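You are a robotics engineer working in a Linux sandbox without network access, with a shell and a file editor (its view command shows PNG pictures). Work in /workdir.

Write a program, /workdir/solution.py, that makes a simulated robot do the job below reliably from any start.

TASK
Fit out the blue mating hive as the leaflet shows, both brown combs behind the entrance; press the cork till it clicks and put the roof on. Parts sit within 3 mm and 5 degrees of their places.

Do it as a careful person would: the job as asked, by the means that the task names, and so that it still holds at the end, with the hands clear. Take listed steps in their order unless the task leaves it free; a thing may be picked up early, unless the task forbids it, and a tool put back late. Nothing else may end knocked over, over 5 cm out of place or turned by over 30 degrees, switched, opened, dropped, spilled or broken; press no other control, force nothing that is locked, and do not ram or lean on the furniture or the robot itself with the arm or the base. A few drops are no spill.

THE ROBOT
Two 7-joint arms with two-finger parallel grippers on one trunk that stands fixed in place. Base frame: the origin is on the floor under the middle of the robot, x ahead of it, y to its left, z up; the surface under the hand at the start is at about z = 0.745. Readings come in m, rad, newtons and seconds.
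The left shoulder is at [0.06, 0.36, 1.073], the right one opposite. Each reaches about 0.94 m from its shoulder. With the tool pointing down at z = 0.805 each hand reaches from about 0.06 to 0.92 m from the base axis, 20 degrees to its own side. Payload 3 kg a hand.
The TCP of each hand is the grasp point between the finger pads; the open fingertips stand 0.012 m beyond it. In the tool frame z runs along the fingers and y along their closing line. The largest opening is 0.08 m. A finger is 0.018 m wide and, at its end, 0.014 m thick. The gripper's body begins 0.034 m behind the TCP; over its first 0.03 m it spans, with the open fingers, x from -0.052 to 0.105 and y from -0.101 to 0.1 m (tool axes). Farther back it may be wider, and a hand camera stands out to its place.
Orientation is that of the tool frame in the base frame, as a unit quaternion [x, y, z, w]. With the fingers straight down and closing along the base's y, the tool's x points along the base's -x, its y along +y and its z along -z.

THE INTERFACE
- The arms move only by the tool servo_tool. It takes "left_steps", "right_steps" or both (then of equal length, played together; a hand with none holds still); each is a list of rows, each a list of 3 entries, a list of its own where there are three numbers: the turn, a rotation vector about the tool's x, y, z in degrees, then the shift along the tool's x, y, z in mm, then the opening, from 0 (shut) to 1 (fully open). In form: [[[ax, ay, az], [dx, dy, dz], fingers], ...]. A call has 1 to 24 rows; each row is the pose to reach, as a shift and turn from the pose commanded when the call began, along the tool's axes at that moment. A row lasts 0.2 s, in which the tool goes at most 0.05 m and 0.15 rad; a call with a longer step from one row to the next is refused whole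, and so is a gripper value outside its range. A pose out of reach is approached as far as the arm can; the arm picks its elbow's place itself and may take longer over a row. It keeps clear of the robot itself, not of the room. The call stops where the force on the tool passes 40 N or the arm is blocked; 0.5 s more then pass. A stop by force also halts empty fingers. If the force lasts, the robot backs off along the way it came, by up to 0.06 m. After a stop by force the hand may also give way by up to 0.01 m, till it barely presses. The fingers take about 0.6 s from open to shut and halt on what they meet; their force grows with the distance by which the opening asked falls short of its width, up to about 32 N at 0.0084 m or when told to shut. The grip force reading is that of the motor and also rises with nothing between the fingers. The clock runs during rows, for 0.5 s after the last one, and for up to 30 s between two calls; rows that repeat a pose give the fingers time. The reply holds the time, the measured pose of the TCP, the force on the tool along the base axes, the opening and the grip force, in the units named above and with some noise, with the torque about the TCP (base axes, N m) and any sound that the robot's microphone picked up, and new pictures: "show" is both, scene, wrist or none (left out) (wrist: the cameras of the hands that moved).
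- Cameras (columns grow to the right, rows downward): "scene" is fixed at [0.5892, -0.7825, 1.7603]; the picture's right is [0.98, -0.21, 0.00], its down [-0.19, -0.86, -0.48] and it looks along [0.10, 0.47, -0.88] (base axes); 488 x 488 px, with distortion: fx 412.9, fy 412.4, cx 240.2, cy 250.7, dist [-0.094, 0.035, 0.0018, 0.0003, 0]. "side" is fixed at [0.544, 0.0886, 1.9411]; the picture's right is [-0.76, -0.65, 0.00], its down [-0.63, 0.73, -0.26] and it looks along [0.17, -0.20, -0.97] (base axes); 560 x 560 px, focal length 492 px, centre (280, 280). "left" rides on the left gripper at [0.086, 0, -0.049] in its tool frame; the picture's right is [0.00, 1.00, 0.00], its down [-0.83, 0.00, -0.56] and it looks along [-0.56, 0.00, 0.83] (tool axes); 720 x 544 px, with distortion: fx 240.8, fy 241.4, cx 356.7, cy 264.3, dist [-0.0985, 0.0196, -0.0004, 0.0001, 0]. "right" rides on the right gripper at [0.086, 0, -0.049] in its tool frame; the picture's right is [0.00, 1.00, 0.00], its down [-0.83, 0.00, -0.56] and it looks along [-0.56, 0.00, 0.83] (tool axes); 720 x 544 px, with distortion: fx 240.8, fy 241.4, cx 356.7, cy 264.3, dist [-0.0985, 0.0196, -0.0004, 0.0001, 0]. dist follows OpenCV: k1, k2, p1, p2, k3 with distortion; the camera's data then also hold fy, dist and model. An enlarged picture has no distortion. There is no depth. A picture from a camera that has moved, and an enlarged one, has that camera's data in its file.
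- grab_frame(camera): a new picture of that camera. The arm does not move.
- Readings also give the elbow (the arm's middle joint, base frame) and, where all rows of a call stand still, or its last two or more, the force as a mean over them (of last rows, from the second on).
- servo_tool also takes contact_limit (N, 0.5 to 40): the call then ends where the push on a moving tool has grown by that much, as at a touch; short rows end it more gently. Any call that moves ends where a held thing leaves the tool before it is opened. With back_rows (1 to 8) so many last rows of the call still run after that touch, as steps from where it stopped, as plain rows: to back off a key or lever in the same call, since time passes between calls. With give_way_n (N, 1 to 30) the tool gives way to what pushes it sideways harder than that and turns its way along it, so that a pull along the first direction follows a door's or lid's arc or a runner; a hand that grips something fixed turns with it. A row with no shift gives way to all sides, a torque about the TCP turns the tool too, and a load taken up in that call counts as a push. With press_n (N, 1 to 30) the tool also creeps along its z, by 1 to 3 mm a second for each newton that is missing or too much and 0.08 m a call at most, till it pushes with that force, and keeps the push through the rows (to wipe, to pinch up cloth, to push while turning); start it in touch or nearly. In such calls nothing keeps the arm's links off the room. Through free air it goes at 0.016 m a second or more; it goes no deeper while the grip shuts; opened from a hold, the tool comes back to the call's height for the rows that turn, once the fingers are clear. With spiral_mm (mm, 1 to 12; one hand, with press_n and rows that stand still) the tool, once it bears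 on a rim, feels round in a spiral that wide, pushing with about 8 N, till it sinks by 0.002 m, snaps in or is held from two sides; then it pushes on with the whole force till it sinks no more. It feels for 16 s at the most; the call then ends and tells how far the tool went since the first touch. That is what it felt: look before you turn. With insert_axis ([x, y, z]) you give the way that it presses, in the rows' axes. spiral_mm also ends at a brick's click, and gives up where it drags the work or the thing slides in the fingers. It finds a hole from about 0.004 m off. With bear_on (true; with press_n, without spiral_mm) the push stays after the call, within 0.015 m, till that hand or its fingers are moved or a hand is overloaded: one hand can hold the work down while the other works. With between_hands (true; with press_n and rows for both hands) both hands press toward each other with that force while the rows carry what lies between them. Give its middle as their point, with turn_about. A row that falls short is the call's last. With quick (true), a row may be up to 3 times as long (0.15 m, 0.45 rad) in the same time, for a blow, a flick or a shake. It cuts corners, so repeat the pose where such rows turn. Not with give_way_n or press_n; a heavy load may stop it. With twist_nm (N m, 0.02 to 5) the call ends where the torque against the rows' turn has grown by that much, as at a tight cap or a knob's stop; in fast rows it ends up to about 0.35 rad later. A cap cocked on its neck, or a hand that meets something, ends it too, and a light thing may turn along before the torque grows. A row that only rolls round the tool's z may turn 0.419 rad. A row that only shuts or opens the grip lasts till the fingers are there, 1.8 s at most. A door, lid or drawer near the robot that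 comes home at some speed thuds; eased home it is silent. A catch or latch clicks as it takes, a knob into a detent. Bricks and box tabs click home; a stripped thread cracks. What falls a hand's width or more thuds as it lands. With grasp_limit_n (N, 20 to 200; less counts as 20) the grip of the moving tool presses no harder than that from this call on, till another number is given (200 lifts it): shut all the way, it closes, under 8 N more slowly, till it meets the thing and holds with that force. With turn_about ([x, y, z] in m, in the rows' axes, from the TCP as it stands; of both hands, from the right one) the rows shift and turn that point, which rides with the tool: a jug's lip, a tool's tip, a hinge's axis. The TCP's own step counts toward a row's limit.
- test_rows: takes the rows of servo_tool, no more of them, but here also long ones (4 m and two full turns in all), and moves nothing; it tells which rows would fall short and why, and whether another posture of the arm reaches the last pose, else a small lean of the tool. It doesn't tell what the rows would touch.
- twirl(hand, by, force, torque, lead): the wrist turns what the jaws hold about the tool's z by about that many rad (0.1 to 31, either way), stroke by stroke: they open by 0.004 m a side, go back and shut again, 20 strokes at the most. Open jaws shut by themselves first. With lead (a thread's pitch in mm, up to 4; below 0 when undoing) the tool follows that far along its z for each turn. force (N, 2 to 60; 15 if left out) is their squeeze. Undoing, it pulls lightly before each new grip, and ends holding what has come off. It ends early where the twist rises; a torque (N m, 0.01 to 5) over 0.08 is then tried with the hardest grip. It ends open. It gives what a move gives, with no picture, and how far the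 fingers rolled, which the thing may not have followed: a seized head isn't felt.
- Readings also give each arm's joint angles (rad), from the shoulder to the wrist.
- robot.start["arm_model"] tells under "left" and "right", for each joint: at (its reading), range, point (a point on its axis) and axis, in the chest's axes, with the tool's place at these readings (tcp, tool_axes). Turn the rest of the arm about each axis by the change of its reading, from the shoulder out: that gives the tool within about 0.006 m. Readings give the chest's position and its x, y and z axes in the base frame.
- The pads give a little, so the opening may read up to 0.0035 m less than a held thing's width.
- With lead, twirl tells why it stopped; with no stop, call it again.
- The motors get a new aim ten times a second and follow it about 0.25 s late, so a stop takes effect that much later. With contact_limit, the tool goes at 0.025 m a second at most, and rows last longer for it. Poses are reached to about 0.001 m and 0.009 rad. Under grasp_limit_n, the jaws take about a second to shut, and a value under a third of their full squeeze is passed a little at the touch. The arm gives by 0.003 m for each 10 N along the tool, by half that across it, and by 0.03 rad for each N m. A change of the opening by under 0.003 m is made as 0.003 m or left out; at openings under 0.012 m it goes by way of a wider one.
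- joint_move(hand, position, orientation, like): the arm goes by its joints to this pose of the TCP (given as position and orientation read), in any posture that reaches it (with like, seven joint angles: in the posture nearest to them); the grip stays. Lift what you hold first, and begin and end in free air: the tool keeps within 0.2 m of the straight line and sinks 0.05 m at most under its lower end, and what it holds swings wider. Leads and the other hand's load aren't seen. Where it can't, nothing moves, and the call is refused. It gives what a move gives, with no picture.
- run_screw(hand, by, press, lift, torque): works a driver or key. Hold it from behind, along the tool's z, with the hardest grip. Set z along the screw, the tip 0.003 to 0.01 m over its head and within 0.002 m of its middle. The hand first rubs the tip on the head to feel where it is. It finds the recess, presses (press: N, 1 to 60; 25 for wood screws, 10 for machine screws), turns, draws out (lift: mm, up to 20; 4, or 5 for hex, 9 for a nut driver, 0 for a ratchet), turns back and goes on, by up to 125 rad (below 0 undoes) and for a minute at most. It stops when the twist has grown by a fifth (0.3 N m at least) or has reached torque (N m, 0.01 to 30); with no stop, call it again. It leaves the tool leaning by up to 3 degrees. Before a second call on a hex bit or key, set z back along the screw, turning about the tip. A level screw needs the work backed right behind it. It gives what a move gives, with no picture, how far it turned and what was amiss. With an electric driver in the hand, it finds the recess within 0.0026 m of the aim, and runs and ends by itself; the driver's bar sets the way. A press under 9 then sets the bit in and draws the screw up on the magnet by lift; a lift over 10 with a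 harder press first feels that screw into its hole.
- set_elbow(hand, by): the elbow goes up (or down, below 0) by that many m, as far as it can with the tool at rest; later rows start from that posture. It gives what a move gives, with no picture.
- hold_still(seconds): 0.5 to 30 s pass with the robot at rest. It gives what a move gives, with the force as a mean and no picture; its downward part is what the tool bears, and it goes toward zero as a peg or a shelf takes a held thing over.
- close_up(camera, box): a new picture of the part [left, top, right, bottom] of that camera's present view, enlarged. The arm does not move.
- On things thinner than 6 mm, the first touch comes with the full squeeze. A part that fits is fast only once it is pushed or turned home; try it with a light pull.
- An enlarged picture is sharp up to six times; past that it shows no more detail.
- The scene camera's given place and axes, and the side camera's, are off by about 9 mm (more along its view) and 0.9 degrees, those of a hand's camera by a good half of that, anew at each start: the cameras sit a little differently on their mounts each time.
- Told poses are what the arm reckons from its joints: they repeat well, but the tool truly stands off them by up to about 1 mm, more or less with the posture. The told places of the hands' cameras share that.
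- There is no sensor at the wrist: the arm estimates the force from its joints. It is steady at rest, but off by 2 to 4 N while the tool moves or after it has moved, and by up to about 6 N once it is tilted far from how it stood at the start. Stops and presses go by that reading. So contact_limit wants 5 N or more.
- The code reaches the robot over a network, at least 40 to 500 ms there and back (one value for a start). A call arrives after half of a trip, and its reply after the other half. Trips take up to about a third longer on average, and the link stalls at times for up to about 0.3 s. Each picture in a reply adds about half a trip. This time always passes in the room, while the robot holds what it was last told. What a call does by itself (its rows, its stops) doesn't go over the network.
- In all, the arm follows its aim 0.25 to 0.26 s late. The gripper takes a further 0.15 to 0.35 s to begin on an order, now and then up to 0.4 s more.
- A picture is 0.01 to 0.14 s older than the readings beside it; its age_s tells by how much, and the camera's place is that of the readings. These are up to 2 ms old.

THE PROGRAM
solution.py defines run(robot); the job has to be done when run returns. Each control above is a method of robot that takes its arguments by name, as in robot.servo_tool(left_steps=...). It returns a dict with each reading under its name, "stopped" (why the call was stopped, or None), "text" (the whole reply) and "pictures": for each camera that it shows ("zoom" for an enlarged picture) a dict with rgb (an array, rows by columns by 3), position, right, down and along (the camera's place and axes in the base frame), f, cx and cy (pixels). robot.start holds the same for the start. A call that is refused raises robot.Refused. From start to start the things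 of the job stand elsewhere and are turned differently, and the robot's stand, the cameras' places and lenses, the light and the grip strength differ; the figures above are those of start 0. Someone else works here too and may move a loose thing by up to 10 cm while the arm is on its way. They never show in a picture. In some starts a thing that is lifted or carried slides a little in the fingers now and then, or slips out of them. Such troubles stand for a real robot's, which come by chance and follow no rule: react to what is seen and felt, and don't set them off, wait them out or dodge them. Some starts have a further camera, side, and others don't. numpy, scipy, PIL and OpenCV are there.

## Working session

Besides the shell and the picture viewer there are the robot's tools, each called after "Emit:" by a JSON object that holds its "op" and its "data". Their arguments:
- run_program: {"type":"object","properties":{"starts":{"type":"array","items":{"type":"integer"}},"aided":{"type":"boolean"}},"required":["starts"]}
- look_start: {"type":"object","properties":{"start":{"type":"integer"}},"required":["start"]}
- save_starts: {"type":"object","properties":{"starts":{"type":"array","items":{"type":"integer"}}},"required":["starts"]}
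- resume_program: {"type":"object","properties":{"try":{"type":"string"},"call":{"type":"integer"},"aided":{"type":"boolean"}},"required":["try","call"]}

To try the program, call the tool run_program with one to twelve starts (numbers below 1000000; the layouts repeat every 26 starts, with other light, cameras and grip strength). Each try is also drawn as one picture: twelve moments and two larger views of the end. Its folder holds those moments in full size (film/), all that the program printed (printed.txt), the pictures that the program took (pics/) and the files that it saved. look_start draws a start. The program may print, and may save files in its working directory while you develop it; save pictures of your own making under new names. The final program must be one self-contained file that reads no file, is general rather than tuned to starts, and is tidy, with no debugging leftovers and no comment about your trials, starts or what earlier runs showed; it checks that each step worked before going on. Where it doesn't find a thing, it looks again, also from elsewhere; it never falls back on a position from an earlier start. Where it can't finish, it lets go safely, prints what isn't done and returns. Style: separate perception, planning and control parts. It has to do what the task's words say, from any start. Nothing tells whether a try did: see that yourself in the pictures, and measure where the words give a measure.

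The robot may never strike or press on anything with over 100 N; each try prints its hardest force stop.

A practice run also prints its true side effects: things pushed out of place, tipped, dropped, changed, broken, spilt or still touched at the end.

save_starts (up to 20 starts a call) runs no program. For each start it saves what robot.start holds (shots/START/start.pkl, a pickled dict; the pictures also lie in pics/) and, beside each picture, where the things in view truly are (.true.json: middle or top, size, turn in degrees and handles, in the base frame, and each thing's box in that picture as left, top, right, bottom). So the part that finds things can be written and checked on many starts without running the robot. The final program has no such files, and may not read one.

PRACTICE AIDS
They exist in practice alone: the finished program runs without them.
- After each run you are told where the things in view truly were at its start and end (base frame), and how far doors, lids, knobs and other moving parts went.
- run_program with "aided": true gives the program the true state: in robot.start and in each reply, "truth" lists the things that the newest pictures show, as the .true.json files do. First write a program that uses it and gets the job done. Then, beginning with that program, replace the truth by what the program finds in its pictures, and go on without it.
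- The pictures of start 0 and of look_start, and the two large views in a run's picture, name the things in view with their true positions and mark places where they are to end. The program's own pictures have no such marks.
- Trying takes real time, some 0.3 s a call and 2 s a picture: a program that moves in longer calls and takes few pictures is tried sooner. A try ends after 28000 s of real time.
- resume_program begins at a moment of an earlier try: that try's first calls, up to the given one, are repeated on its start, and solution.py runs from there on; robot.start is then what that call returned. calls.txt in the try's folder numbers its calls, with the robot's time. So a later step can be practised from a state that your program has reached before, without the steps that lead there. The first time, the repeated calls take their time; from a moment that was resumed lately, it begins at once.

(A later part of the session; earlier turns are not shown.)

```bash
cd /workdir && cat src/c_fitting.py src/d_finding.py
```

```text
# ======================================================================================
# Perception, part 1: colours, camera views and fitting solids to the edges in pictures
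# ======================================================================================

LONG_EDGE = 40      # pixels past which more of the same straight edge tells little more


def ramp(value, start, end):
    return np.clip((value - start) / (end - start), 0, 1)


def likeness(material, rgb):
    """How much (0 to 1) each pixel looks like the material."""
    colour = COLOURS[material]
    hsv = cv2.cvtColor(np.asarray(rgb, np.float32).reshape(-1, 1, 3), cv2.COLOR_RGB2HSV).reshape(rgb.shape)
    off = np.abs((hsv[..., 0] - colour.hue + 180) % 360 - 180)
    return (ramp(off, colour.spread * 1.3, colour.spread * 0.8) * ramp(hsv[..., 1], *colour.saturation)
            * ramp(hsv[..., 2], *colour.brightness))


class Mount:
    """How a camera truly sits, against its told place: a shift and a turn in its own axes."""

    def __init__(self, shift_doubt, turn_doubt):
        self.error = np.zeros(6)
        self.doubt = np.r_[shift_doubt, [turn_doubt] * 3]

    @property
    def correction(self):
        return pose(rot(self.error[3:]), self.error[:3])


class View:
    """A picture with its camera, and the robot's own parts that may stand in it."""

    def __init__(self, picture, mount):
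        self.rgb = np.asarray(picture["rgb"])[..., :3]
        left, _, right = np.linalg.svd(np.column_stack([picture[axis] for axis in ("right", "down", "along")]))
        self.told = pose(left @ right, picture["position"])
        self.focal = float(picture["f"])
        self.centre = np.array([picture["cx"], picture["cy"]], float)
        self.size = np.array(self.rgb.shape[1::-1])
        if picture.get("dist") is not None:
            lens = np.array([[self.focal, 0, self.centre[0] - 0.5],
                             [0, picture.get("fy", self.focal), self.centre[1] - 0.5], [0, 0, 1]])
            plain = lens.copy()
            plain[1, 1] = self.focal
            self.rgb = cv2.undistort(self.rgb, lens, np.asarray(picture["dist"], float), None, plain)
        self.smooth = cv2.GaussianBlur(self.rgb.astype(np.float32), (0, 0), 0.8)
        self.mount, self.robot_parts = mount, []

    def slopes(self):
        """The brightness slopes (to the right, downward) in each pixel's most telling colour, evened for noise."""
        root = np.sqrt(self.smooth + 20)
        both = np.stack([cv2.Sobel(root, cv2.CV_32F, *order) * 3 for order in ((1, 0), (0, 1))], axis=-1)
        return np.take_along_axis(both, (both ** 2).sum(3).argmax(2)[..., None, None], 2)[:, :, 0]

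    def grain(self):
        """The slope that noise and wood grain alone make in this picture."""
        return float(np.percentile(np.linalg.norm(self.slopes[::3, ::3], axis=2), 35))

    def edges(self):
        """The pixels that lie on edges, a step along the edge from each, and how plain they are."""
        whole = (self.slopes * 10).astype(np.int16)
        least = 15 + 15 * self.grain
        rows, columns = np.nonzero(cv2.Canny(whole[..., 0].copy(), whole[..., 1].copy(), least, least, L2gradient=True))
        slopes = self.slopes[rows, columns]
        plainness = ramp(np.linalg.norm(slopes, axis=1), 1.5 + 1.5 * self.grain, 10 + 3 * self.grain)
        return np.column_stack([columns, rows]) + 0.5, unit(slopes[:, ::-1] * (-1, 1)), plainness

    @property
    def camera(self):
        return self.told @ self.mount.correction

    def project(self, points):
        local = apply(inverse(self.camera), points)
        return self.focal * local[..., :2] / np.maximum(local[..., 2:], 1e-3) + self.centre

    def rays(self, pixels):
        flat = (np.asarray(pixels, float) - self.centre) / self.focal
        return unit(np.concatenate([flat, np.ones(flat.shape[:-1] + (1,))], axis=-1)) @ self.camera[:3, :3].T

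    def on_level(self, pixels, height):
        rays, origin = self.rays(pixels), self.camera[:3, 3]
        return origin + rays * (height - origin[2]) / np.minimum(rays[..., 2:], -1e-3)

    def hits(self, pixels, body, others):
        """What these pixels should show, as cast gives it; the body has the index 0."""
        around = [other for other in (*others, *self.robot_parts) if other.name != body.name]
        return cast(self.camera[:3, 3], self.rays(pixels), [body, *around])

    def inside(self, pixels, margin=0):
        return np.all((pixels > margin) & (pixels < self.size - margin), axis=-1)

    def sample(self, image, pixels):
        grid = (pixels.reshape(-1, 1, 2) - 0.5).astype(np.float32)
        values = [cv2.remap(image, part, None, cv2.INTER_LINEAR, borderMode=cv2.BORDER_REPLICATE)
                  for part in np.array_split(grid, len(grid) // 30000 + 1)]
        return np.concatenate(values).reshape(pixels.shape[:-1] + image.shape[2:])

    def covered(self, bodies, counts):
        """The pixels on and just around those pieces of the bodies that count."""
        mask = np.zeros(self.size[::-1], np.uint8)
        for body in bodies:
            for piece in body.solid.pieces:
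                points = apply(body.pose, piece.points)
                if counts(piece, points):
                    pixels = np.clip(self.project(points), -3000, 3000).astype(np.int32)
                    cv2.fillConvexPoly(mask, cv2.convexHull(pixels), 1)
        return cv2.dilate(mask, np.ones((7, 7))) > 0

    def pixel_size(self, point):
        return max(apply(inverse(self.camera), point)[2], 0.02) / self.focal


@dataclass
class Outline:
    """Points on those edges of a body that a view should show."""
    local: np.ndarray        # in the body's frame
    normal: np.ndarray       # across the edge, in the picture
    materials: np.ndarray    # on the edge's two sides
    worth: np.ndarray        # pixels of edge that each point stands for; fewer on long edges and faint ones

    def select(self, chosen):
        return Outline(*(values[chosen] for values in vars(self).values()))


def outline(body, view, others, count=350):
    solid, eye = body.solid, view.camera[:3, 3]
    ends = solid.points[solid.edge_ends]
    facing = np.einsum("esk,ek->es", solid.edge_normals, apply(inverse(body.pose), eye) - ends.mean(1)) > 0
    gentle = (solid.edge_normals[:, 0] * solid.edge_normals[:, 1]).sum(1) > 0.9
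    ahead = (apply(inverse(view.camera) @ body.pose, ends)[..., 2] > 0.01).all(1)
    edges = np.flatnonzero(np.where(gentle, facing[:, 0] != facing[:, 1], facing.any(1)) & ahead)
    tips = view.project(apply(body.pose, ends[edges]))
    lengths = np.minimum(np.linalg.norm(tips[:, 1] - tips[:, 0], axis=1), 3000)
    counts = np.where(lengths < 3, 0, np.ceil(lengths / max(4.0, lengths.sum() / (3 * count)))).astype(int)
    which = np.repeat(np.arange(len(edges)), counts)
    share = (np.arange(len(which)) - np.repeat(np.cumsum(counts) - counts, counts) + 0.5) / counts[which]
    edge = edges[which]
    local = ends[edge, 0] + share[:, None] * (ends[edge, 1] - ends[edge, 0])
    normal = unit(tips[which, 1] - tips[which, 0]) @ np.array([[0.0, 1], [-1, 0]])
    points = apply(body.pose, local)
    pixels = view.project(points)
    seen = view.inside(pixels, 4)
    local, normal, which, points, pixels = (x[seen] for x in (local, normal, which, points, pixels))

    sides = np.concatenate([pixels - 0.3 * normal, pixels + 0.3 * normal])
    hits = view.hits(sides, body, others)
    length, face, material, owner = (x.reshape(2, len(pixels), *x.shape[1:]).swapaxes(0, 1) for x in hits)
    behind = np.minimum(length, 9.0) - np.linalg.norm(points - eye, axis=1)[:, None]
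    slack = 0.6 * MM + 2 * view.pixel_size(body.middle)
    own, unhidden = owner == 0, behind > -slack
    visible = own.any(1) & unhidden.any(1) & (own | unhidden).all(1)
    real = ((material[:, 0] != material[:, 1]) | ((face[:, 0] * face[:, 1]).sum(1) < 0.9)
            | (behind.max(1) > 2 * slack))
    clear = (material != "robot").all(1)
    shown = visible & real & clear
    worth = lengths[which] / counts[which]
    worth /= 1 + np.bincount(which, worth * shown)[which] / LONG_EDGE
    return Outline(local, normal, material, worth * np.where(material[:, 0] == material[:, 1], 0.4, 1)).select(shown)


def find_edges(view, pixels, shape, reach):
    """Search across each expected edge; gives how far off (px) the likeliest edge lies, and how plain it is."""
    steps = np.arange(-int(reach) - 4, int(reach) + 5)
    along = shape.normal @ np.array([[0.0, 1], [-1, 0]])
    grid = pixels[:, None] + steps[:, None] * shape.normal[:, None]
    profile = sum(view.sample(view.smooth, grid + side * along[:, None]) for side in (-1.5, 0, 1.5)) / 3
    slope = np.linalg.norm(profile[:, 2:] - profile[:, :-2], axis=2) / 2
    contrast = slope / np.sqrt(profile[:, 1:-1].max(2) + 20) * 12
    peak = (slope[:, 2:-2] >= slope[:, 1:-3]) & (slope[:, 2:-2] > slope[:, 3:-1])
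    strength = np.where(peak & view.inside(grid[:, 3:-3], 2), contrast[:, 2:-2], 0)
    plainness = ramp(strength, 0.5 + 1.2 * view.grain, 3 + 2.5 * view.grain)
    for material in COLOURS.keys() & set(shape.materials.ravel()):
        rows = np.flatnonzero((shape.materials == material).any(1))
        like, expected = likeness(material, profile[rows]), shape.materials[rows] == material
        before, after = np.maximum(like[:, :-6], like[:, 1:-5]), np.maximum(like[:, 5:-1], like[:, 6:])
        for side, seen in enumerate((before, after)):
            plainness[rows] *= np.where(expected[:, side, None], 0.1 + 0.9 * ramp(seen, 0, 0.5),
                                        1 - 0.7 * ramp(seen, 0.5, 1) * COLOURS[material].stands_out)
    score = plainness * np.minimum(strength, 25) ** 0.4 * np.exp(-0.5 * (steps[3:-3] / (0.7 * reach)) ** 2)
    rows, best = np.arange(len(pixels)), score.argmax(1)
    left, middle, right = (slope[rows, best + k] for k in (1, 2, 3))
    fraction = np.clip(0.5 * (left - right) / np.minimum(left - 2 * middle + right, -1e-6), -0.5, 0.5)
    return steps[best + 3] + fraction, plainness[rows, best]


@dataclass
class Estimate:
    """A body being fitted: the pose expected of it and how far it may stand off that (shift, turn)."""
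    body: Body
    doubt: np.ndarray
    axes: np.ndarray = field(default_factory=lambda: np.eye(3))
    pivot: np.ndarray = None        # the body's point that the shift refers to; its middle if none is given
    expected_worth: float = 0.0     # of its edges in the views
    found_worth: float = 0.0
    spread: np.ndarray = None

    def __post_init__(self):
        self.expected = self.body.pose.copy()
        self.body = self.body.at(self.body.pose.copy())
        self.pivot = self.body.solid.centre if self.pivot is None else self.pivot

    @property
    def centre(self):
        return apply(self.body.pose, self.pivot)

    @property
    def support(self):
        """How well the views bear it out, from 0 to 1."""
        return self.found_worth / (self.expected_worth + 10)


def doubt(xy_mm, z_mm, tilt_deg, yaw_deg):
    return np.array([xy_mm * MM, xy_mm * MM, z_mm * MM, tilt_deg * DEG, tilt_deg * DEG, yaw_deg * DEG])


def edge_equations(view, estimate, shape, targets):
    """Residuals (px) of outline points against found edges, with derivatives by body pose and camera mount."""
    camera, points = view.camera, apply(estimate.body.pose, shape.local)
    local = apply(inverse(camera), points)
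    residual = ((view.project(points) - targets) * shape.normal).sum(1)
    flat = local[:, :2] / local[:, 2:]
    by_local = np.column_stack([shape.normal, -(shape.normal * flat).sum(1)]) * view.focal / local[:, 2:]
    by_point = by_local @ camera[:3, :3].T
    by_body = np.hstack([by_point, np.cross(points - estimate.centre, by_point)])
    return residual, by_body, -np.hstack([by_local, np.cross(local, by_local)])


def fit(estimates, views, others=(), reaches_mm=(4, 2, 1, 0.6), mounts=(), count=350):
    """Move the bodies (and the given camera mounts) till their edges lie on those in the views."""
    size = 6 * (len(estimates) + len(mounts))
    for reach_mm in reaches_mm:
        matches = []
        for index, estimate in enumerate(estimates):
            body = estimate.body
            for view in views:
                shape = outline(body, view, others, count)
                if len(shape.local):
                    reach = float(np.clip(reach_mm * MM / view.pixel_size(body.middle), 2.5, 60))
                    pixels = view.project(apply(body.pose, shape.local))
                    offset, weight = find_edges(view, pixels, shape, reach)
                    matches.append((index, view, shape, pixels + offset[:, None] * shape.normal, weight, reach))
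        for tolerance in (0.6, 0.4, 0.3, 0.25):
            normal, gradient = np.zeros((size, size)), np.zeros(size)
            for index, view, shape, targets, weight, reach in matches:
                residual, by_body, by_mount = edge_equations(view, estimates[index], shape, targets)
                jacobian = np.zeros((len(residual), size))
                jacobian[:, 6 * index:6 * index + 6] = by_body
                if view.mount in mounts:
                    at = 6 * (len(estimates) + list(mounts).index(view.mount))
                    jacobian[:, at:at + 6] = by_mount
                scale = max(tolerance * reach, 0.8)
                weights = weight * shape.worth / (1 + (residual / scale) ** 2) ** 2 / (2.5 * scale) ** 2
                normal += jacobian.T @ (jacobian * weights[:, None])
                gradient += jacobian.T @ (residual * weights)
            for index, estimate in enumerate(estimates):
                block, axes = slice(6 * index, 6 * index + 6), np.kron(np.eye(2), estimate.axes)
                stiffness = axes @ np.diag(estimate.doubt ** -2.0) @ axes.T
                off = np.r_[estimate.centre - apply(estimate.expected, estimate.pivot),
                            rotvec(estimate.body.pose[:3, :3] @ estimate.expected[:3, :3].T)]
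                normal[block, block] += stiffness
                gradient[block] += stiffness @ off
            for index, mount in enumerate(mounts, len(estimates)):
                block = slice(6 * index, 6 * index + 6)
                normal[block, block] += np.diag(mount.doubt ** -2.0)
                gradient[block] += mount.error / mount.doubt ** 2
            step = -np.linalg.solve(normal, gradient).reshape(-1, 6)
            for estimate, change in zip(estimates, step):
                centre = estimate.centre
                estimate.body.pose = pose(rot(change[3:]), centre + change[:3]) @ shift(*-centre) @ estimate.body.pose
            for mount, change in zip(mounts, step[len(estimates):]):
                mount.error = mount.error + change
    for estimate, spread in zip(estimates, np.sqrt(np.diag(np.linalg.inv(normal))).reshape(-1, 6)):
        estimate.expected_worth, estimate.found_worth, estimate.spread = 0.0, 0.0, spread
    for index, view, shape, targets, weight, _ in matches:
        estimate = estimates[index]
        residual = edge_equations(view, estimate, shape, targets)[0]
        close = np.abs(residual) < max(1.3, 0.55 * MM / view.pixel_size(estimate.body.middle))
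        estimate.expected_worth += shape.worth.sum()
        estimate.found_worth += (shape.worth * weight)[close].sum()
# ======================================================================================
# Perception, part 2: guessing where a thing is, and picking the guess that fits
# ======================================================================================

WORK_AREA = np.array([[0.42, -0.9], [1.1, 0.55]])
DIRECTIONS = 12


def set_down(solid, at, level):
    return moved(at, EZ * (level - apply(at, solid.points)[:, 2].min()))


@functools.lru_cache(maxsize=None)
def level_edges(solid, up):
    """For a solid lying with this direction up: its pose, points on the rims of its top faces, their directions."""
    lying = set_down(solid, pose(align(up, EZ)), 0)
    normals = solid.edge_normals @ lying[:3, :3].T
    rims = (normals[..., 2].max(1) > 0.999) & (normals[..., 2].min(1) < 0.99)
    ends, outward = apply(lying, solid.points[solid.edge_ends[rims]]), unit(normals[rims].sum(1) * (1, 1, 0))
    lengths = np.linalg.norm(ends[:, 1] - ends[:, 0], axis=1)
    along = (np.arange(140) + 0.5) / 140 * lengths.sum()
    edge = np.searchsorted(np.cumsum(lengths), along)
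    share = (np.cumsum(lengths)[edge] - along) / lengths[edge]
    points, outward = ends[edge, 0] + share[:, None] * (ends[edge, 1] - ends[edge, 0]), outward[edge]
    beside = points + 0.3 * MM * np.array([EZ - outward, outward + 0.03 * EZ])
    bare = (solid.gaps(apply(inverse(lying), beside), MM) > 0).all(0)
    return lying, points[bare], np.arctan2(outward[bare, 0], -outward[bare, 1])


def edge_evidence(view, hidden, level, corner, shape, step):
    """A plan of the edges in a view, one layer for each direction, as if they all lay at this level."""
    pixels, tangents, plainness = view.edges
    points = view.on_level(pixels, level)
    way = view.on_level(pixels + tangents, level) - points
    layers = np.arctan2(way[:, 1], way[:, 0]) / np.pi * DIRECTIONS
    cells = np.rint((points[:, :2] - corner) / step).astype(int)
    inside = np.all((cells >= 0) & (cells < shape), axis=1) & ~hidden[tuple(pixels.astype(int).T[::-1])]
    evidence = np.zeros((DIRECTIONS, *shape), np.float32)
    for rounded in (np.floor, np.ceil):
        index = (rounded(layers[inside]).astype(int) % DIRECTIONS, *cells[inside].T)
        np.maximum.at(evidence, index, plainness[inside])
    wide = np.array([cv2.blur(cv2.dilate(layer, np.ones((3, 3))), (3, 3)) for layer in evidence])
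    return wide - 0.8 * np.array([cv2.blur(layer, (11, 11)) for layer in wide])


def scan(kind, up, view, others, base, count):
    """Poses on a level base at which the rims of the thing's top faces lie on edges of the picture."""
    lying, points, angles = level_edges(kind.solid, tuple(up))
    radius = np.linalg.norm(points[:, :2], axis=1).max()
    step = float(np.clip(radius / 22, 1.5 * MM, 4 * MM))
    seen = view.on_level(np.array(list(itertools.product(*zip((0, 0), view.size)))), base)[:, :2]
    low, high = np.clip(seen.min(0), *WORK_AREA), np.clip(seen.max(0), *WORK_AREA)
    rim, shape = int(radius / step) + 2, ((high - low) / step).astype(int) + 1
    levels = np.round(points[:, 2] / step) * step
    hidden = view.covered(others, lambda _, corners: corners[:, 2].max() > base + levels.max())
    evidence = {level: edge_evidence(view, hidden, base + level, low - rim * step, shape + 2 * rim, step)
                for level in set(levels)}
    spins = kind.spins if abs(up[2]) > 0.9 else 1
    yaws = np.arange(0, 2 * np.pi / spins, 1.5 * step / radius) if spins < ROUND else [0.0]
    scores = np.zeros((len(yaws), *shape), np.float32)
    for score, yaw in zip(scores, yaws):
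        cells = np.rint(points @ rot(EZ, yaw).T / step).astype(int) + rim
        layers = np.rint((angles + yaw) / np.pi * DIRECTIONS).astype(int) % DIRECTIONS
        for (x, y, _), layer, level in zip(cells, layers, levels):
            score += evidence[level][layer, x:x + shape[0], y:y + shape[1]]
    peaks = np.argwhere(scores == ndimage.maximum_filter(scores, 7, mode=("wrap", "nearest", "nearest")))
    peaks = peaks[np.argsort(-scores[tuple(peaks.T)])[:count]]
    return [upright(*(low + step * np.array([x, y])), base, yaws[k]) @ lying for k, x, y in peaks]


@dataclass
class Blob:
    """A patch of a thing's colour in a view."""
    view: View
    rim: np.ndarray

    def spot(self, height=TABLE + 30 * MM):
        return self.view.on_level((self.rim.min(0) + self.rim.max(0)) / 2, height)

    def tangent_planes(self):
        """Planes through the camera that touch the patch all round: outward normals and offsets."""
        angles = np.arange(16) * np.pi / 8
        ways = np.column_stack([np.cos(angles), np.sin(angles)])
        extents = ((self.rim - self.view.centre) @ ways.T).max(0) + 0.5
        normals = unit(np.column_stack([ways, -extents / self.view.focal])) @ self.view.camera[:3, :3].T
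        return normals, normals @ self.view.camera[:3, 3]


@functools.lru_cache(maxsize=None)
def coloured_points(kind):
    return np.vstack([piece.points for piece in kind.solid.pieces if piece.material == kind.colour])


def blobs(kind, view, others, strictness):
    """The patches of the thing's colour that are about its size and aren't known things."""
    explained = view.covered(others, lambda piece, _: piece.material == kind.colour)
    mask = ((likeness(kind.colour, view.smooth) > strictness) & ~explained).astype(np.uint8)
    for operation, size in ((cv2.MORPH_CLOSE, 3), (cv2.MORPH_OPEN, 5)):
        mask = cv2.morphologyEx(mask, operation, np.ones((size, size)))
    across = 2 * np.linalg.norm(coloured_points(kind) - coloured_points(kind).mean(0), axis=1).max()
    found = []
    for contour in cv2.findContours(mask, cv2.RETR_EXTERNAL, cv2.CHAIN_APPROX_SIMPLE)[0]:
        blob = Blob(view, contour[:, 0] + 0.5)
        spot = blob.spot()
        size = np.sqrt(cv2.contourArea(contour)) * view.pixel_size(spot) / across
        if 0.2 < size < 1.4 and np.all((spot[:2] > WORK_AREA[0]) & (spot[:2] < WORK_AREA[1])):
            found.append((abs(np.log(size / 0.6)), blob))
    return [blob for _, blob in sorted(found, key=lambda pair: pair[0])]


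@functools.lru_cache(maxsize=None)
def orientations(spins):
    """Rotations about 20 degrees apart that cover all the ways in which a thing can lie."""
    ups = [rot(EZ, azimuth) @ rot(EY, polar) @ EZ for polar in np.arange(9) * np.pi / 8
           for azimuth in np.arange(0, 2 * np.pi / spins - 1e-6, np.pi / 2 / max(round(4 * np.sin(polar)), 1e-6))]
    return np.array([rot(EZ, yaw) @ align(up, EZ) for up in ups for yaw in np.arange(18) * np.pi / 9])


def poses_from_blobs(kind, patches, count):
    """Poses at which the thing's coloured part fills the same patch in all these views."""
    normals, offsets = (np.concatenate(part) for part in zip(*(patch.tangent_planes() for patch in patches)))
    turns = orientations(kind.spins)
    room = offsets - (coloured_points(kind) @ turns.transpose(0, 2, 1) @ normals.T).max(1)
    lowest = (turns[:, 2] @ kind.solid.points.T).min(1)
    normals, room = np.vstack([normals, EZ]), np.column_stack([room, TABLE + BOARD / 2 - lowest])
    weights, scale = np.ones_like(room), 0.04 * kind.solid.radius + 0.5 * MM
    for _ in range(4):
        weights[:, -1] = 0.1
        weighted = normals.T * weights[:, None]
        places = np.linalg.solve(weighted @ normals, weighted @ room[..., None])[..., 0]
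        beyond = (places @ normals.T - room) / scale
        weights = 1 / (1 + np.where(beyond > 0, beyond, beyond / 2) ** 2)
    costs = np.log1p(beyond ** 2).sum(1) + np.maximum(TABLE - places[:, 2] - lowest, 0) / (2 * MM)
    return [pose(turns[k], places[k]) for k in np.argsort(costs)[:count]]


def colour_guesses(kind, views, others):
    """A list of guesses for each patch of the thing's colour."""
    for strictness in (0.85, 0.5) if kind.colour else ():
        found = [blobs(kind, view, others, strictness) for view in views]
        for blob in interleaved(found)[:3]:
            def gap(other):
                return min(norm(blob.spot(z) - other.spot(z)) for z in TABLE + np.arange(0, 0.13, 0.01))
            nearest = [min(in_view, key=gap) for in_view in found if in_view]
            yield poses_from_blobs(kind, [other for other in nearest if gap(other) < kind.solid.radius], 10)


def edge_guesses(kind, views, others):
    """A list of guesses for each view and each way in which the thing may lie flat."""
    base, count = (TABLE, 10) if kind.on_table else (TABLE + BOARD, 5 if kind.lid else 3)
    for view, up in itertools.product(views, kind.flats):
        turns = (0, np.pi) if kind.spins == 1 else (0,)
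        yield [found @ pose(rot(up, turn)) for found in scan(kind, up, view, others, base, count) for turn in turns]


def interleaved(lists):
    return [item for rank in itertools.zip_longest(*lists) for item in rank if item is not None]


def offset_of(name, at, goal):
    """How far a thing stands off a pose: the way of its middle, and the angle."""
    kind = KINDS[name]
    way = norm(apply(at, kind.solid.centre) - apply(goal, kind.solid.centre))
    if kind.spins == ROUND:
        return way, tilt_of(inverse(at) @ goal)
    return way, min(angle_between(at, twin) for twin in twins_of(name, goal))


def alike(name, first, second, way=5 * MM, angle=12 * DEG):
    return all(np.less(offset_of(name, first, second), (way, angle)))


def least_gap(points, bodies):
    """How near these points come to the table or the bodies; below zero where they sink in."""
    gaps = [body.solid.gaps(apply(inverse(body.pose), points), 30 * MM).min() for body in bodies]
    return min([points[..., 2].min() - TABLE, *gaps])


def clearance(body, others):
    return least_gap(apply(body.pose, body.solid.skin(body.solid.radius / 8)),
                     [other for other in others if other.name != body.name])


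def best_fit(name, guesses, views, others, leeway, resting=False):
    """Of these guesses, the one that fits the views best (and, if so asked, rests on something), or None."""
    def merit(estimate):
        gap = clearance(estimate.body, others) if resting else 0
        unrest = max(max(-gap, gap - BOARD * KINDS[name].lid) - 2.5 * MM, 0)
        return estimate.found_worth * estimate.support ** 3 * np.exp(-unrest / (4 * MM))

    taken = [other.pose for other in others if other.solid is KINDS[name].solid and other.name != name]
    estimates = [Estimate(body_of(name, guess), leeway) for guess in guesses]
    widest = float(np.clip(KINDS[name].solid.radius / MM / 8, 4, 12))
    for most, reaches, count in ((30, (widest, 0.6 * widest, 2), 80), (6, (0.6 * widest, 3, 1.5, 0.8), 150),
                                 (2, (3, 1.5, 0.8, 0.6), 300)):
        chosen = []
        for estimate in estimates:
            if len(chosen) < most and not any(alike(name, estimate.body.pose, e.body.pose) for e in chosen):
                chosen.append(estimate)
        for estimate in chosen:
            fit([estimate], views, others, reaches, count=count)
        free = [e for e in chosen if not any(alike(name, e.body.pose, other, 12 * MM, 0.5) for other in taken)]
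        estimates = sorted(free, key=merit, reverse=True)
    return estimates[0] if estimates else None


def tumbled(name, at):
    """The poses that a boxy thing could be mistaken for: quarter turns about its middle."""
    solid = KINDS[name].solid
    size = solid.high - solid.low
    return [at @ pose(turn, solid.centre) @ shift(*-solid.centre) for turn in Rotation.create_group("O").as_matrix()
            if np.abs(np.abs(turn) @ size - size).max() < 13 * MM]


def recognise(name, views, others, hints=()):
    """The best fit of a thing anywhere in these views, or None."""
    kind = KINDS[name]
    leeway = doubt(20, 0.2, 0.1, 10) if kind.on_table else doubt(20, 10, 15, 15)
    guesses = interleaved([hints, *edge_guesses(kind, views, others), *colour_guesses(kind, views, others)])
    best = best_fit(name, guesses, views, others, leeway, resting=not kind.on_table)
    if best and kind.colour:
        best = best_fit(name, [best.body.pose, *tumbled(name, best.body.pose)], views, others, leeway, resting=True)
    return best
```

```bash
cd /workdir && cat src/e_world.py src/f_kinematics.py src/g1_room.py
```

```text
# ======================================================================================
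# Perception, part 3: keeping track of the things
# ======================================================================================

CLEAR_LEVEL = TABLE + 0.135     # nothing loose on the table comes near this height
FAIR_SUPPORT, GOOD_SUPPORT = 0.38, 0.62
LEAST_WORTH = 40                # with fewer pixels of edge in view, a thing counts as hidden


class World:
    """What is known to stand on the table."""

    def __init__(self):
        self.bodies = {}
        self.bases = {}         # for each part that sits in another: that one
        self.unsure = set()     # things that may no longer be where they were seen
        self.table = None       # the sides of an area that is surely table top

    def __getitem__(self, name):
        return self.bodies[name]

    def riders(self, name):
        return [part for rider, base in self.bases.items() if base == name for part in (rider, *self.riders(rider))]

    def root(self, name):
        return self.root(self.bases[name]) if name in self.bases else name

    def without(self, *names):
        return [body for name, body in self.bodies.items() if name not in names]

    def put(self, name, at):
        """Note a thing's pose; what sits in it goes along."""
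        if name in self.bodies:
            change = at @ inverse(self[name].pose)
            for rider in self.riders(name):
                self.bodies[rider] = body_of(rider, change @ self[rider].pose)
        self.bodies[name] = body_of(name, at)

    def copy(self):
        twin = World()
        twin.bodies, twin.bases, twin.table = dict(self.bodies), dict(self.bases), self.table
        return twin

    def mark_table(self):
        """Take the area between the large things, as they stand now, for table top."""
        points = [body.corners if KINDS[name].on_table else body.middle
                  for name, body in self.bodies.items() if KINDS[name].on_table or KINDS[name].lid]
        self.table = ConvexHull(np.vstack(points)[:, :2]).equations

    def overhang(self, points):
        """How far each point lies outside the known table top."""
        return (points[..., :2] @ self.table[:, :2].T + self.table[:, 2]).max(-1)

    def table_spots(self):
        grid = np.array(list(itertools.product(*map(np.arange, *WORK_AREA, [15 * MM] * 2), [TABLE])))
        return grid[self.overhang(grid) < -10 * MM]

    def take(self, name):
        self.bases.pop(name, None)
        return self.bodies.pop(name)

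    def goal(self, where):
        return self[where.base].pose @ where.seat if where.base else where.seat

    def stands(self, name):
        return STANDS.get(KINDS[name], []) if "frame board" in self.bodies else []

    def near_its_place(self, name):
        where = LEAFLET.get(name)
        if not where or not {name, where.base} <= self.bodies.keys():
            return False
        return norm((self[name].middle - self[name].at(self.goal(where)).middle)[:2]) < 30 * MM

    @property
    def ceiling(self):
        """The height above which the way is free."""
        return max([CLEAR_LEVEL, *(body.corners[:, 2].max() + 15 * MM for body in self.bodies.values())])


def leeway_of(name):
    """How far a thing may stand off the pose noted for it, in a close look."""
    return doubt(4, 1, 0.3, 3) if KINDS[name].on_table else doubt(4, 2, 3, 4)


def locate(world, name, views):
    """Look for a thing in its place and its stands, then anywhere in the views; notes it and gives its support."""
    if world.near_its_place(name) and sits(world, name, LEAFLET[name], views, FAIR_SUPPORT):
        return GOOD_SUPPORT
    others, stands = world.without(name, *world.riders(name)), [world.goal(stand) for stand in world.stands(name)]
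    best = best_fit(name, stands, views, others, doubt(3, 1.5, 3, 3))
    if not best or best.support < GOOD_SUPPORT:
        found = recognise(name, views, others, [world[name].pose] if name in world.bodies else [])
        if not best or best.support < FAIR_SUPPORT or (found and found.support > best.support + 0.1 and not alike(
                name, found.body.pose, best.body.pose, 10 * MM, 30 * DEG)):
            best = found
    if not best or best.support < KINDS[name].least_support:
        return 0.0
    world.put(name, best.body.pose)
    world.bases.pop(name, None)
    if any(alike(name, best.body.pose, stand, 8 * MM) for stand in stands):
        world.bases[name] = "frame board"
    if name in LEAFLET and LEAFLET[name].base in world.bodies and is_down(world[name], world.goal(LEAFLET[name])):
        world.bases[name] = LEAFLET[name].base
    return best.support


def follow(world, name, views):
    """Whether a thing may still stand where it was noted; if it shows there, its pose is made more exact."""
    at = world[name].pose
    expected = upright(*at[:2, 3], TABLE, yaw_of(at)) if KINDS[name].on_table else at
    near = Estimate(body_of(name, expected), leeway_of(name))
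    fit([near], views, world.without(name), (6, 4, 2, 1, 0.6, 0.5))
    if near.expected_worth < LEAST_WORTH:
        return True
    if near.support < GOOD_SUPPORT and world.root(name) in (name, "frame board"):
        far = recognise(name, views, world.without(name, *world.riders(name)))
        if far and far.support > max(near.support + 0.1, KINDS[name].least_support) and not alike(
                name, far.body.pose, near.body.pose, 8 * MM):
            world.put(name, far.body.pose)
            return False
    if near.support >= FAIR_SUPPORT:
        world.put(name, near.body.pose)
    return near.support >= FAIR_SUPPORT


def follow_base(world, name, views):
    """Like follow, for a thing that others go into and that may itself sit, with some play, in the hive."""
    root = world.root(name)
    if not follow(world, root, views):
        return False
    if name != root:
        estimate = Estimate(world[name], doubt(1, 0.05, 0.05, 0.7))
        fit([estimate], views, world.without(name), (2.5, 1.5, 1, 0.6, 0.5))
        if estimate.support >= FAIR_SUPPORT:
            world.put(name, estimate.body.pose)
    return True


def support_in(view, body):
    estimate = Estimate(body, doubt(0.1, 0.1, 0.1, 0.1))
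    fit([estimate], [view], (), (0.6,))
    return estimate.support


def fit_mount(mount, hive, near_views, far_views):
    """Set a camera's mount from its views of the hive; gives the hive as they show it, or None if they don't."""
    results = []
    for turn in (0, np.pi) if len(near_views) > 1 else ():
        mount.error = np.zeros(6)
        estimate = Estimate(hive.at(hive.pose @ pose(rot(EZ, turn))), doubt(15, 0.05, 0.02, 5))
        for _ in range(3):
            fit([estimate], near_views, (), (12, 8, 5, 3, 2, 1.2, 0.7, 0.6), [mount], 200)
        results.append((min(support_in(view, estimate.body) for view in near_views), estimate.body, mount.error))
    support, hive, error = max(results, key=lambda result: result[0], default=(0, None, None))
    if support < 0.5:
        mount.error = np.zeros(6)
        return None
    mount.error, estimate = error, Estimate(hive, doubt(15, 0.05, 0.02, 5))
    for _ in range(2):
        fit([estimate], near_views + far_views, (), (5, 3, 2, 1.2, 0.7, 0.6), [mount], 300)
    if min(support_in(view, estimate.body) for view in near_views) > 0.9 * support:
        return estimate.body
    mount.error = error
    return hive


def pin(view, body, others):
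    """Move a view's camera a little, so that it agrees with a body's noted pose; tells whether it then does."""
    view.told, view.mount = view.camera, Mount([1.5 * MM] * 3, 0.25 * DEG)
    estimate = Estimate(body, doubt(0.02, 0.02, 0.01, 0.01))
    fit([estimate], [view], others, (5, 3, 2, 1, 0.7, 0.6), [view.mount])
    return estimate.support >= FAIR_SUPPORT


def fit_load(load, tool, views, others):
    """The pose of the part in the fingers, where it may have slid or swung about their closing line."""
    leeway = np.array([2 * MM, 0.5 * MM, 2.5 * MM, 1 * DEG, 4 * DEG, 1 * DEG])
    in_hand, estimates = inverse(tool) @ load.pose, []
    for swing, slide in itertools.product((0, -8, 8, -18, 18, -30, 30), (0, 7)):
        guess = moved(tool @ pose(rot(EY, swing * DEG)) @ in_hand, -EZ * slide * MM)
        estimates.append(Estimate(load.at(guess), leeway, tool[:3, :3], inverse(in_hand)[:3, 3]))
        fit(estimates[-1:], views, others, (5, 3, 2, 1, 0.6, 0.4))
        if estimates[0].support > GOOD_SUPPORT:
            break
    best = max(estimates, key=lambda estimate: estimate.found_worth * estimate.support)
    return best if best.support > estimates[0].support + 0.1 else estimates[0]


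def colour_share(body, views, others):
    """How much of a body's upturned, coloured surface has that colour in the views."""
    colour, values = KINDS[body.name].colour, []
    for view in views if colour else ():
        pixels = view.project(apply(body.pose, body.solid.skin(3 * MM)))
        _, normal, material, owner = view.hits(pixels, body, others)
        shown = view.inside(pixels) & (owner == 0) & (normal[:, 2] > 0.7) & (material == colour)
        values += list(likeness(colour, view.sample(view.smooth, pixels))[shown])
    return sum(values) / (len(values) + 5)


def is_down(body, seat):
    """Whether a part has gone all the way down into a seat, whose walls then hold it in place."""
    level = abs((body.middle - body.at(seat).middle)[2]) < 2.2 * MM
    return level and alike(body.name, body.pose, seat, 6 * MM, 4 * DEG)


def fit_seated(world, name, where, views):
    """The pose of a part that was let go at a place: in its seat, unless it is plainly higher up or aslant."""
    seat, middle, others = world.goal(where), KINDS[name].solid.centre, world.without(name)
    seated = Estimate(body_of(name, seat), doubt(2, 0.1, 0.1, 2))
    fit([seated], views, others, (3, 2, 1, 0.6, 0.5))
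    guesses = [moved(seat, EZ * height) for height in (0, 6 * MM, 13 * MM, where.entry)]
    guesses += [moved(seat, EZ * 6 * MM) @ pose(rot(axis, angle * DEG), middle) @ shift(*-middle)
                for axis in (EX, EY) for angle in (-14, 14)]
    caught = best_fit(name, guesses, views, others, doubt(4, 4, 6, 6))
    return caught if caught and caught.support > max(seated.support + 0.1, FAIR_SUPPORT) else seated


def sits(world, name, where, views, least_support):
    """Whether a part that was let go at a place has gone down into it; notes its pose if it shows there."""
    follow_base(world, where.base, views)
    estimate = fit_seated(world, name, where, views)
    if estimate.support <= least_support and colour_share(estimate.body, views, world.without()) <= 0.5:
        return False
    world.put(name, estimate.body.pose)
    world.bases.pop(name, None)
    if is_down(estimate.body, world.goal(where)):
        world.bases[name] = where.base
    return name in world.bases
# ======================================================================================
# Planning, part 1: what the arms can reach, and paths for the tool
# ======================================================================================

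DOWN = np.diag([-1.0, 1, -1])
MOST_TWIST = 150 * DEG


def wrap(angle):
    return (angle + np.pi) % (2 * np.pi) - np.pi


def tool_pose(position, heading, direction=-EZ):
    """The tool pointing in a direction; at heading 0 and straight down, its camera looks ahead."""
    return pose(align(-EZ, direction) @ rot(EZ, heading) @ DOWN, position)


def heading_of(tools):
    return np.arctan2(-tools[..., 1, 0] - tools[..., 0, 1], tools[..., 1, 1] - tools[..., 0, 0])


def lean_of(tools):
    return np.arccos(np.clip(-tools[..., 2, 2], -1, 1))


def capped(vectors, longest):
    return vectors * np.minimum(1, longest / np.maximum(np.linalg.norm(vectors, axis=-1, keepdims=True), 1e-9))


class Chain:
    """The joints of one arm."""

    def __init__(self, start, side):
        model, chest = start["arm_model"][side], pose(np.array(start["chest axes"]).T, start["chest position"])
        self.points, self.axes = apply(chest, model["point"]), unit(np.array(model["axis"]) @ chest[:3, :3].T)
        self.tool = chest @ pose(Rotation.from_matrix(np.array(model["tool_axes"]).T).as_matrix(), model["tcp"])
        self.at, limits = np.array(model["at"]), np.array(model["range"])
        self.low, self.high = limits[:, 0] + 0.1, limits[:, 1] - 0.1
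        self.shoulder = self.points[0]
        self.middle_twist = (heading_of(self.tool) - self.bearing(self.tool[:3, 3])
                             + np.sign(self.axes[6, 2]) * (limits[6].mean() - self.at[6]))

    def bearing(self, points):
        return np.arctan2(points[..., 1] - self.shoulder[1], points[..., 0] - self.shoulder[0])

    def span(self, points):
        return np.linalg.norm((points - self.shoulder)[..., :2], axis=-1)

    def twist(self, tools):
        """How far the wrist's last joint stands off the middle of its range."""
        return wrap(heading_of(tools) - self.bearing(tools[..., :3, 3]) - self.middle_twist)

    def strain(self, tools):
        """A cost for tool poses that grows toward the ends of the arm's range, and is infinite well past them."""
        twist, stretch = np.abs(self.twist(tools)), self.span(tools[..., :3, 3] - 0.2 * tools[..., :3, 2])
        cost = (lean_of(tools) / (38 * DEG)) ** 2 + (twist / (130 * DEG)) ** 4 + 2 * ramp(stretch, 0.73, 0.8)
        return np.where((twist < MOST_TWIST) & (stretch < 0.8), cost, np.inf)

    def forward(self, joints):
        """The tool's axes and place, and each joint's axis and point, for many postures."""
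        turn, offset, axes, points = np.tile(np.eye(3), (len(joints), 1, 1)), np.zeros((len(joints), 3)), [], []
        for axis, point, change in zip(self.axes, self.points, (joints - self.at).T):
            axes.append(turn @ axis)
            points.append(turn @ point + offset)
            turn = turn @ Rotation.from_rotvec(change[:, None] * axis).as_matrix()
            offset = points[-1] - turn @ point
        return turn @ self.tool[:3, :3], turn @ self.tool[:3, 3] + offset, np.stack(axes, 1), np.stack(points, 1)

    def reaches(self, tools, spare=6 * MM):
        """Which of these tool poses the arm can take, with some reach to spare."""
        goals = tools[:, :3, 3] + spare * unit(tools[:, :3, 3] - 0.2 * tools[:, :3, 2] - self.shoulder)
        joints = np.tile(self.at, (len(tools), 1))
        joints[:, 0] += np.sign(self.axes[0, 2]) * (self.bearing(goals) - self.bearing(self.tool[:3, 3]))
        joints[:, 6] += np.sign(self.axes[6, 2]) * (self.twist(tools) - self.twist(self.tool))
        willing = np.array([1, 1, 0.4, 1, 1, 1, 1])
        for _ in range(30):
            turn, place, axes, points = self.forward(np.clip(joints, self.low, self.high, out=joints))
            miss = goals - place
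            slant = Rotation.from_matrix(tools[:, :3, :3] @ turn.transpose(0, 2, 1)).as_rotvec()
            jacobian = np.concatenate([np.cross(axes, place[:, None] - points), 0.3 * axes], axis=2) * willing[:, None]
            error = np.hstack([capped(miss, 0.06), 0.3 * capped(slant, 0.2)])
            pull = np.linalg.solve(jacobian.transpose(0, 2, 1) @ jacobian + 3e-4 * np.eye(6), error[..., None])
            joints += capped((jacobian @ pull)[..., 0] * willing, 0.5)
        close = (np.linalg.norm(miss, axis=1) < 1 * MM) & (np.linalg.norm(slant, axis=1) < 0.4 * DEG)
        return close & (np.abs(self.twist(tools)) < MOST_TWIST)

    def sweep(self, start, end, pivot=np.zeros(3)):
        """A way between two tool poses that turns within the wrist's range, the pivot going straight."""
        ends = np.array([start, end])
        first, last = self.twist(ends) + self.bearing(ends[:, :3, 3]) + self.middle_twist

        def at(share):
            direction = (1 - share) * start[:3, 2] + share * end[:3, 2]
            result = tool_pose((1 - share) * apply(start, pivot) + share * apply(end, pivot),
                               first + share * (last - first), direction)
            return result @ shift(*-pivot)
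        return at


def eased(way):
    """Rows along a way (a function from 0..1 to poses) that start and end gently."""
    samples = [way(share) for share in np.linspace(0, 1, 13)]
    strides = 12 * max(max(distance(a, b) / 0.046, angle_between(a, b) / 0.14) for a, b in zip(samples, samples[1:]))
    for count in itertools.count(1):
        speeds = np.minimum(np.minimum(np.arange(1, count + 1), np.arange(count, 0, -1)) / 3, 1)
        if speeds.sum() >= strides:
            return [way(share) for share in np.cumsum(speeds) / speeds.sum()]


def line(start, end):
    return eased(functools.partial(between, start, end))


def creep(start, end, stride):
    """Rows at an even pace."""
    count = int(np.ceil(max(distance(start, end) / stride, angle_between(start, end) / (1.5 * DEG), 1)))
    return [between(start, end, k / count) for k in range(1, count + 1)]
# ======================================================================================
# Planning, part 2: room to move and places to look from
# ======================================================================================


class Relief:
    """The height of what stands on the table, on a millimetre grid."""
    CORNER, SIZE = np.array([0.3, -1.0]), np.array([900, 1800])

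    def __init__(self, bodies):
        self.heights, self.widened, self.rooms = np.full(self.SIZE, TABLE, np.float32), {}, {}
        for body in bodies:
            for piece in body.solid.pieces:
                self.add(piece, body.pose)

    def cells(self, points):
        return np.clip(np.rint((points[..., :2] - self.CORNER) / MM).astype(int), 0, self.SIZE - 1)

    def add(self, piece, at):
        cells = self.cells(apply(at, piece.points))
        window = tuple(slice(low, high + 1) for low, high in zip(cells.min(0), cells.max(0)))
        grid = np.stack(np.mgrid[window], axis=-1) * MM + self.CORNER
        normals = piece.normals @ at[:3, :3].T
        under = normals[:, 2] < -1e-6
        levels = ((piece.offsets + normals @ at[:3, 3] - grid @ normals[:, :2].T)
                  / np.where(under, normals[:, 2], np.maximum(normals[:, 2], 1e-6)))
        top, bottom = levels[..., ~under].min(2), levels[..., under].max(2)
        self.heights[window] = np.maximum(self.heights[window], np.where(top >= bottom, top, 0))

    def under(self, points, margin_mm=0, sign=1):
        """The greatest height (times the sign) within a margin of each point."""
        if (margin_mm, sign) not in self.widened:
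            shape = cv2.MORPH_ELLIPSE if margin_mm < 10 else cv2.MORPH_RECT
            kernel = cv2.getStructuringElement(shape, (2 * margin_mm + 1,) * 2)
            self.widened[margin_mm, sign] = cv2.dilate(sign * self.heights, kernel)
        cells = self.cells(points)
        return self.widened[margin_mm, sign][cells[..., 0], cells[..., 1]]

    def rise(self, frames, points, margin_mm):
        """How far each frame has to go up for its points to be clear."""
        placed = apply_all(frames, points)
        return (self.under(placed, margin_mm) - placed[..., 2]).max(1)

    def gripper_rise(self, tools, opening, margin_mm):
        fingers = self.rise(tools, finger_solid(round(opening / MM)).skin(3 * MM), margin_mm)
        return np.maximum(fingers, self.rise(tools, PALM.skin(11 * MM), margin_mm + 4) + 1 * MM) + margin_mm * MM / 2

    def hides(self, eyes, target):
        """From which of these points the target can't be seen."""
        sight = target + np.linspace(0.06, 1, 40)[:, None, None] * (eyes - target)
        return (self.under(sight) > sight[..., 2]).any(0)

    def room(self, points, height):
        """How far each point lies from anything that is higher than this."""
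        if height not in self.rooms:
            clear = (self.heights <= TABLE + height).astype(np.uint8)
            self.rooms[height] = cv2.distanceTransform(clear, cv2.DIST_L2, 5) * MM
        cells = self.cells(points)
        return self.rooms[height][cells[..., 0], cells[..., 1]]


def poses_at(turn, spots):
    poses = np.tile(turn, (len(spots), 1, 1))
    poses[:, :3, 3] += spots
    return poses


def remoteness(arms, points):
    """A cost for points that grows toward the end of these arms' reach."""
    return sum(ramp(arm.chain.span(points), 0.68, 0.88) for arm in arms)


def scattered(spots, costs, count=4):
    """The indices of the best spots that lie well apart."""
    for _ in range(count):
        if np.isfinite(costs).any():
            yield costs.argmin()
            costs = np.where(np.linalg.norm(spots - spots[costs.argmin()], axis=1) < 70 * MM, np.inf, costs)


def level_poses(world, relief, arms, solid, turn):
    """Poses of a thing, turned like this, on some of the roomiest level spots; with the cost of each spot."""
    spots = world.table_spots()
    spots[:, 2] = relief.under(spots)
    spots = spots[spots[:, 2] < TABLE + BOARD + 2 * MM]
    costs = (2 * remoteness(arms, spots) + 3 * ramp(relief.room(spots, 2 * BOARD), 0.14, 0)
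             + 2 * ramp(world.overhang(spots), -0.06, 0))
    poses = poses_at(set_down(solid, pose(turn) @ shift(*-solid.centre), 0), spots)
    footprints = apply_all(poses, solid.skin(solid.radius / 5))
    level = ((relief.under(footprints, 12).max(1) < spots[:, 2] + 1.5 * MM)
             & (-relief.under(footprints, 12, -1).max(1) > spots[:, 2] - 1.5 * MM))
    return [(poses[k], costs[k]) for k in scattered(spots, np.where(level, costs, np.inf))]


def safe_level(arm, tools, ceiling):
    """The height that the TCP has to keep for the gripper, turned like these, and its load to pass over everything."""
    points = [PALM.points, finger_solid(round(max(arm.width, arm.opening) / MM)).points]
    if arm.held:
        points.append(arm.held.corners)
    tools = np.array(tools)
    return ceiling + float((tools[:, 2, 3] - apply_all(tools, np.vstack(points))[..., 2].min(1)).max())


def at_least(tool, level):
    return moved(tool, EZ * max(level - tool[2, 3], 0))


def viewpoint(arm, target, heading, height, ceiling, relief=None):
    """A tool pose in reach from which the camera sees the target, as nearly as may be from that side and height."""
    tools, costs = [], []
    for turn, ahead, aside, scale in itertools.product(np.arange(-180, 180, 20) * DEG, (0.4, 0.15, 0.7),
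                                                       (0, -0.45, 0.45, -0.9, 0.9), (1, 1.4, 1.9)):
        eye = target + rot(EZ, heading + turn) @ np.array([-ahead, aside, 1]) * height * scale
        tools.append(tool_pose(eye, heading + turn) @ shift(*-CAMERA_ON_TOOL[:3, 3]))
        costs.append(abs(turn) * 1.5 + abs(ahead - 0.4) * 2 + abs(aside) * 1.5 + (scale - 1) * 2)
    tools, costs = np.array(tools), np.array(costs)
    tools[:, 2, 3] = np.maximum(tools[:, 2, 3], safe_level(arm, tools[:1], ceiling))
    if relief:
        costs += 3 * relief.hides(apply_all(tools, CAMERA_ON_TOOL[None, :3, 3])[:, 0], target)
    if arm.held:
        eye = CAMERA_ON_TOOL[:3, 3]
        sights = np.einsum("nij,ni->nj", tools[:, :3, :3], target - tools[:, :3, 3]) - eye
        costs += 5 * (cast(eye, unit(sights), [arm.held])[3] >= 0)
    costs += arm.chain.strain(tools) / 2 + np.where(tools[:, 0, 3] < 0.4, np.inf, 0)
    ranked = np.argsort(costs)[:min(np.isfinite(costs).sum(), 60)]
    return next(iter(tools[ranked[arm.chain.reaches(tools[ranked])]]), None) if len(ranked) else None


def watches(tool, target):
    """Whether the camera has this point well in view from a distance."""
    seen = apply(inverse(tool @ CAMERA_ON_TOOL), target)
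    return 0.33 < seen[2] < 0.6 and abs(seen[0]) < 0.5 * seen[2] and -0.6 * seen[2] < seen[1] < 0.1 * seen[2]


def watching_pose(arm, target, facing, ceiling):
    """A pose on the arm's own side from which it sees the target from low down, best along the facing line."""
    tools, costs = [], []
    for azimuth, way in itertools.product(np.arange(60, 131, 10) * DEG, (0.35, 0.42)):
        heading = np.copysign(azimuth, arm.chain.shoulder[1]) + np.pi
        sight = rot(EZ, heading) @ EX
        tool = tool_pose(np.r_[(target - way * sight)[:2], 0], heading, sight - EZ)
        tools.append(at_least(tool, safe_level(arm, [tool], ceiling + 50 * MM)))
        costs.append(abs(azimuth - 100 * DEG) + 5 * way - 2 * abs(sight @ facing))
    tools = np.array(tools)
    own_side = np.sign(arm.chain.shoulder[1]) * tools[:, 1, 3] > -0.15
    costs = np.where(arm.chain.reaches(tools) & own_side & (tools[:, 0, 3] > 0.45), costs, np.inf)
    return tools[costs.argmin()] if np.isfinite(costs.min()) else None


def in_the_way(other, start, goal):
    """Whether an idle arm stands near, or on the wrong side of, the working hand's way."""
    way = np.linspace(start[:3, 3], goal[:3, 3], 12) - other.aim[:3, 3]
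    side = np.sign(other.chain.shoulder[1])
    return np.linalg.norm(way[:, :2], axis=1).min() < 0.26 or (side * way[:, 1]).max() > -0.15


def parking_pose(arm):
    return tool_pose(arm.chain.shoulder + (0.56, np.copysign(0.26, arm.chain.shoulder[1]), 0.04), 0)
```

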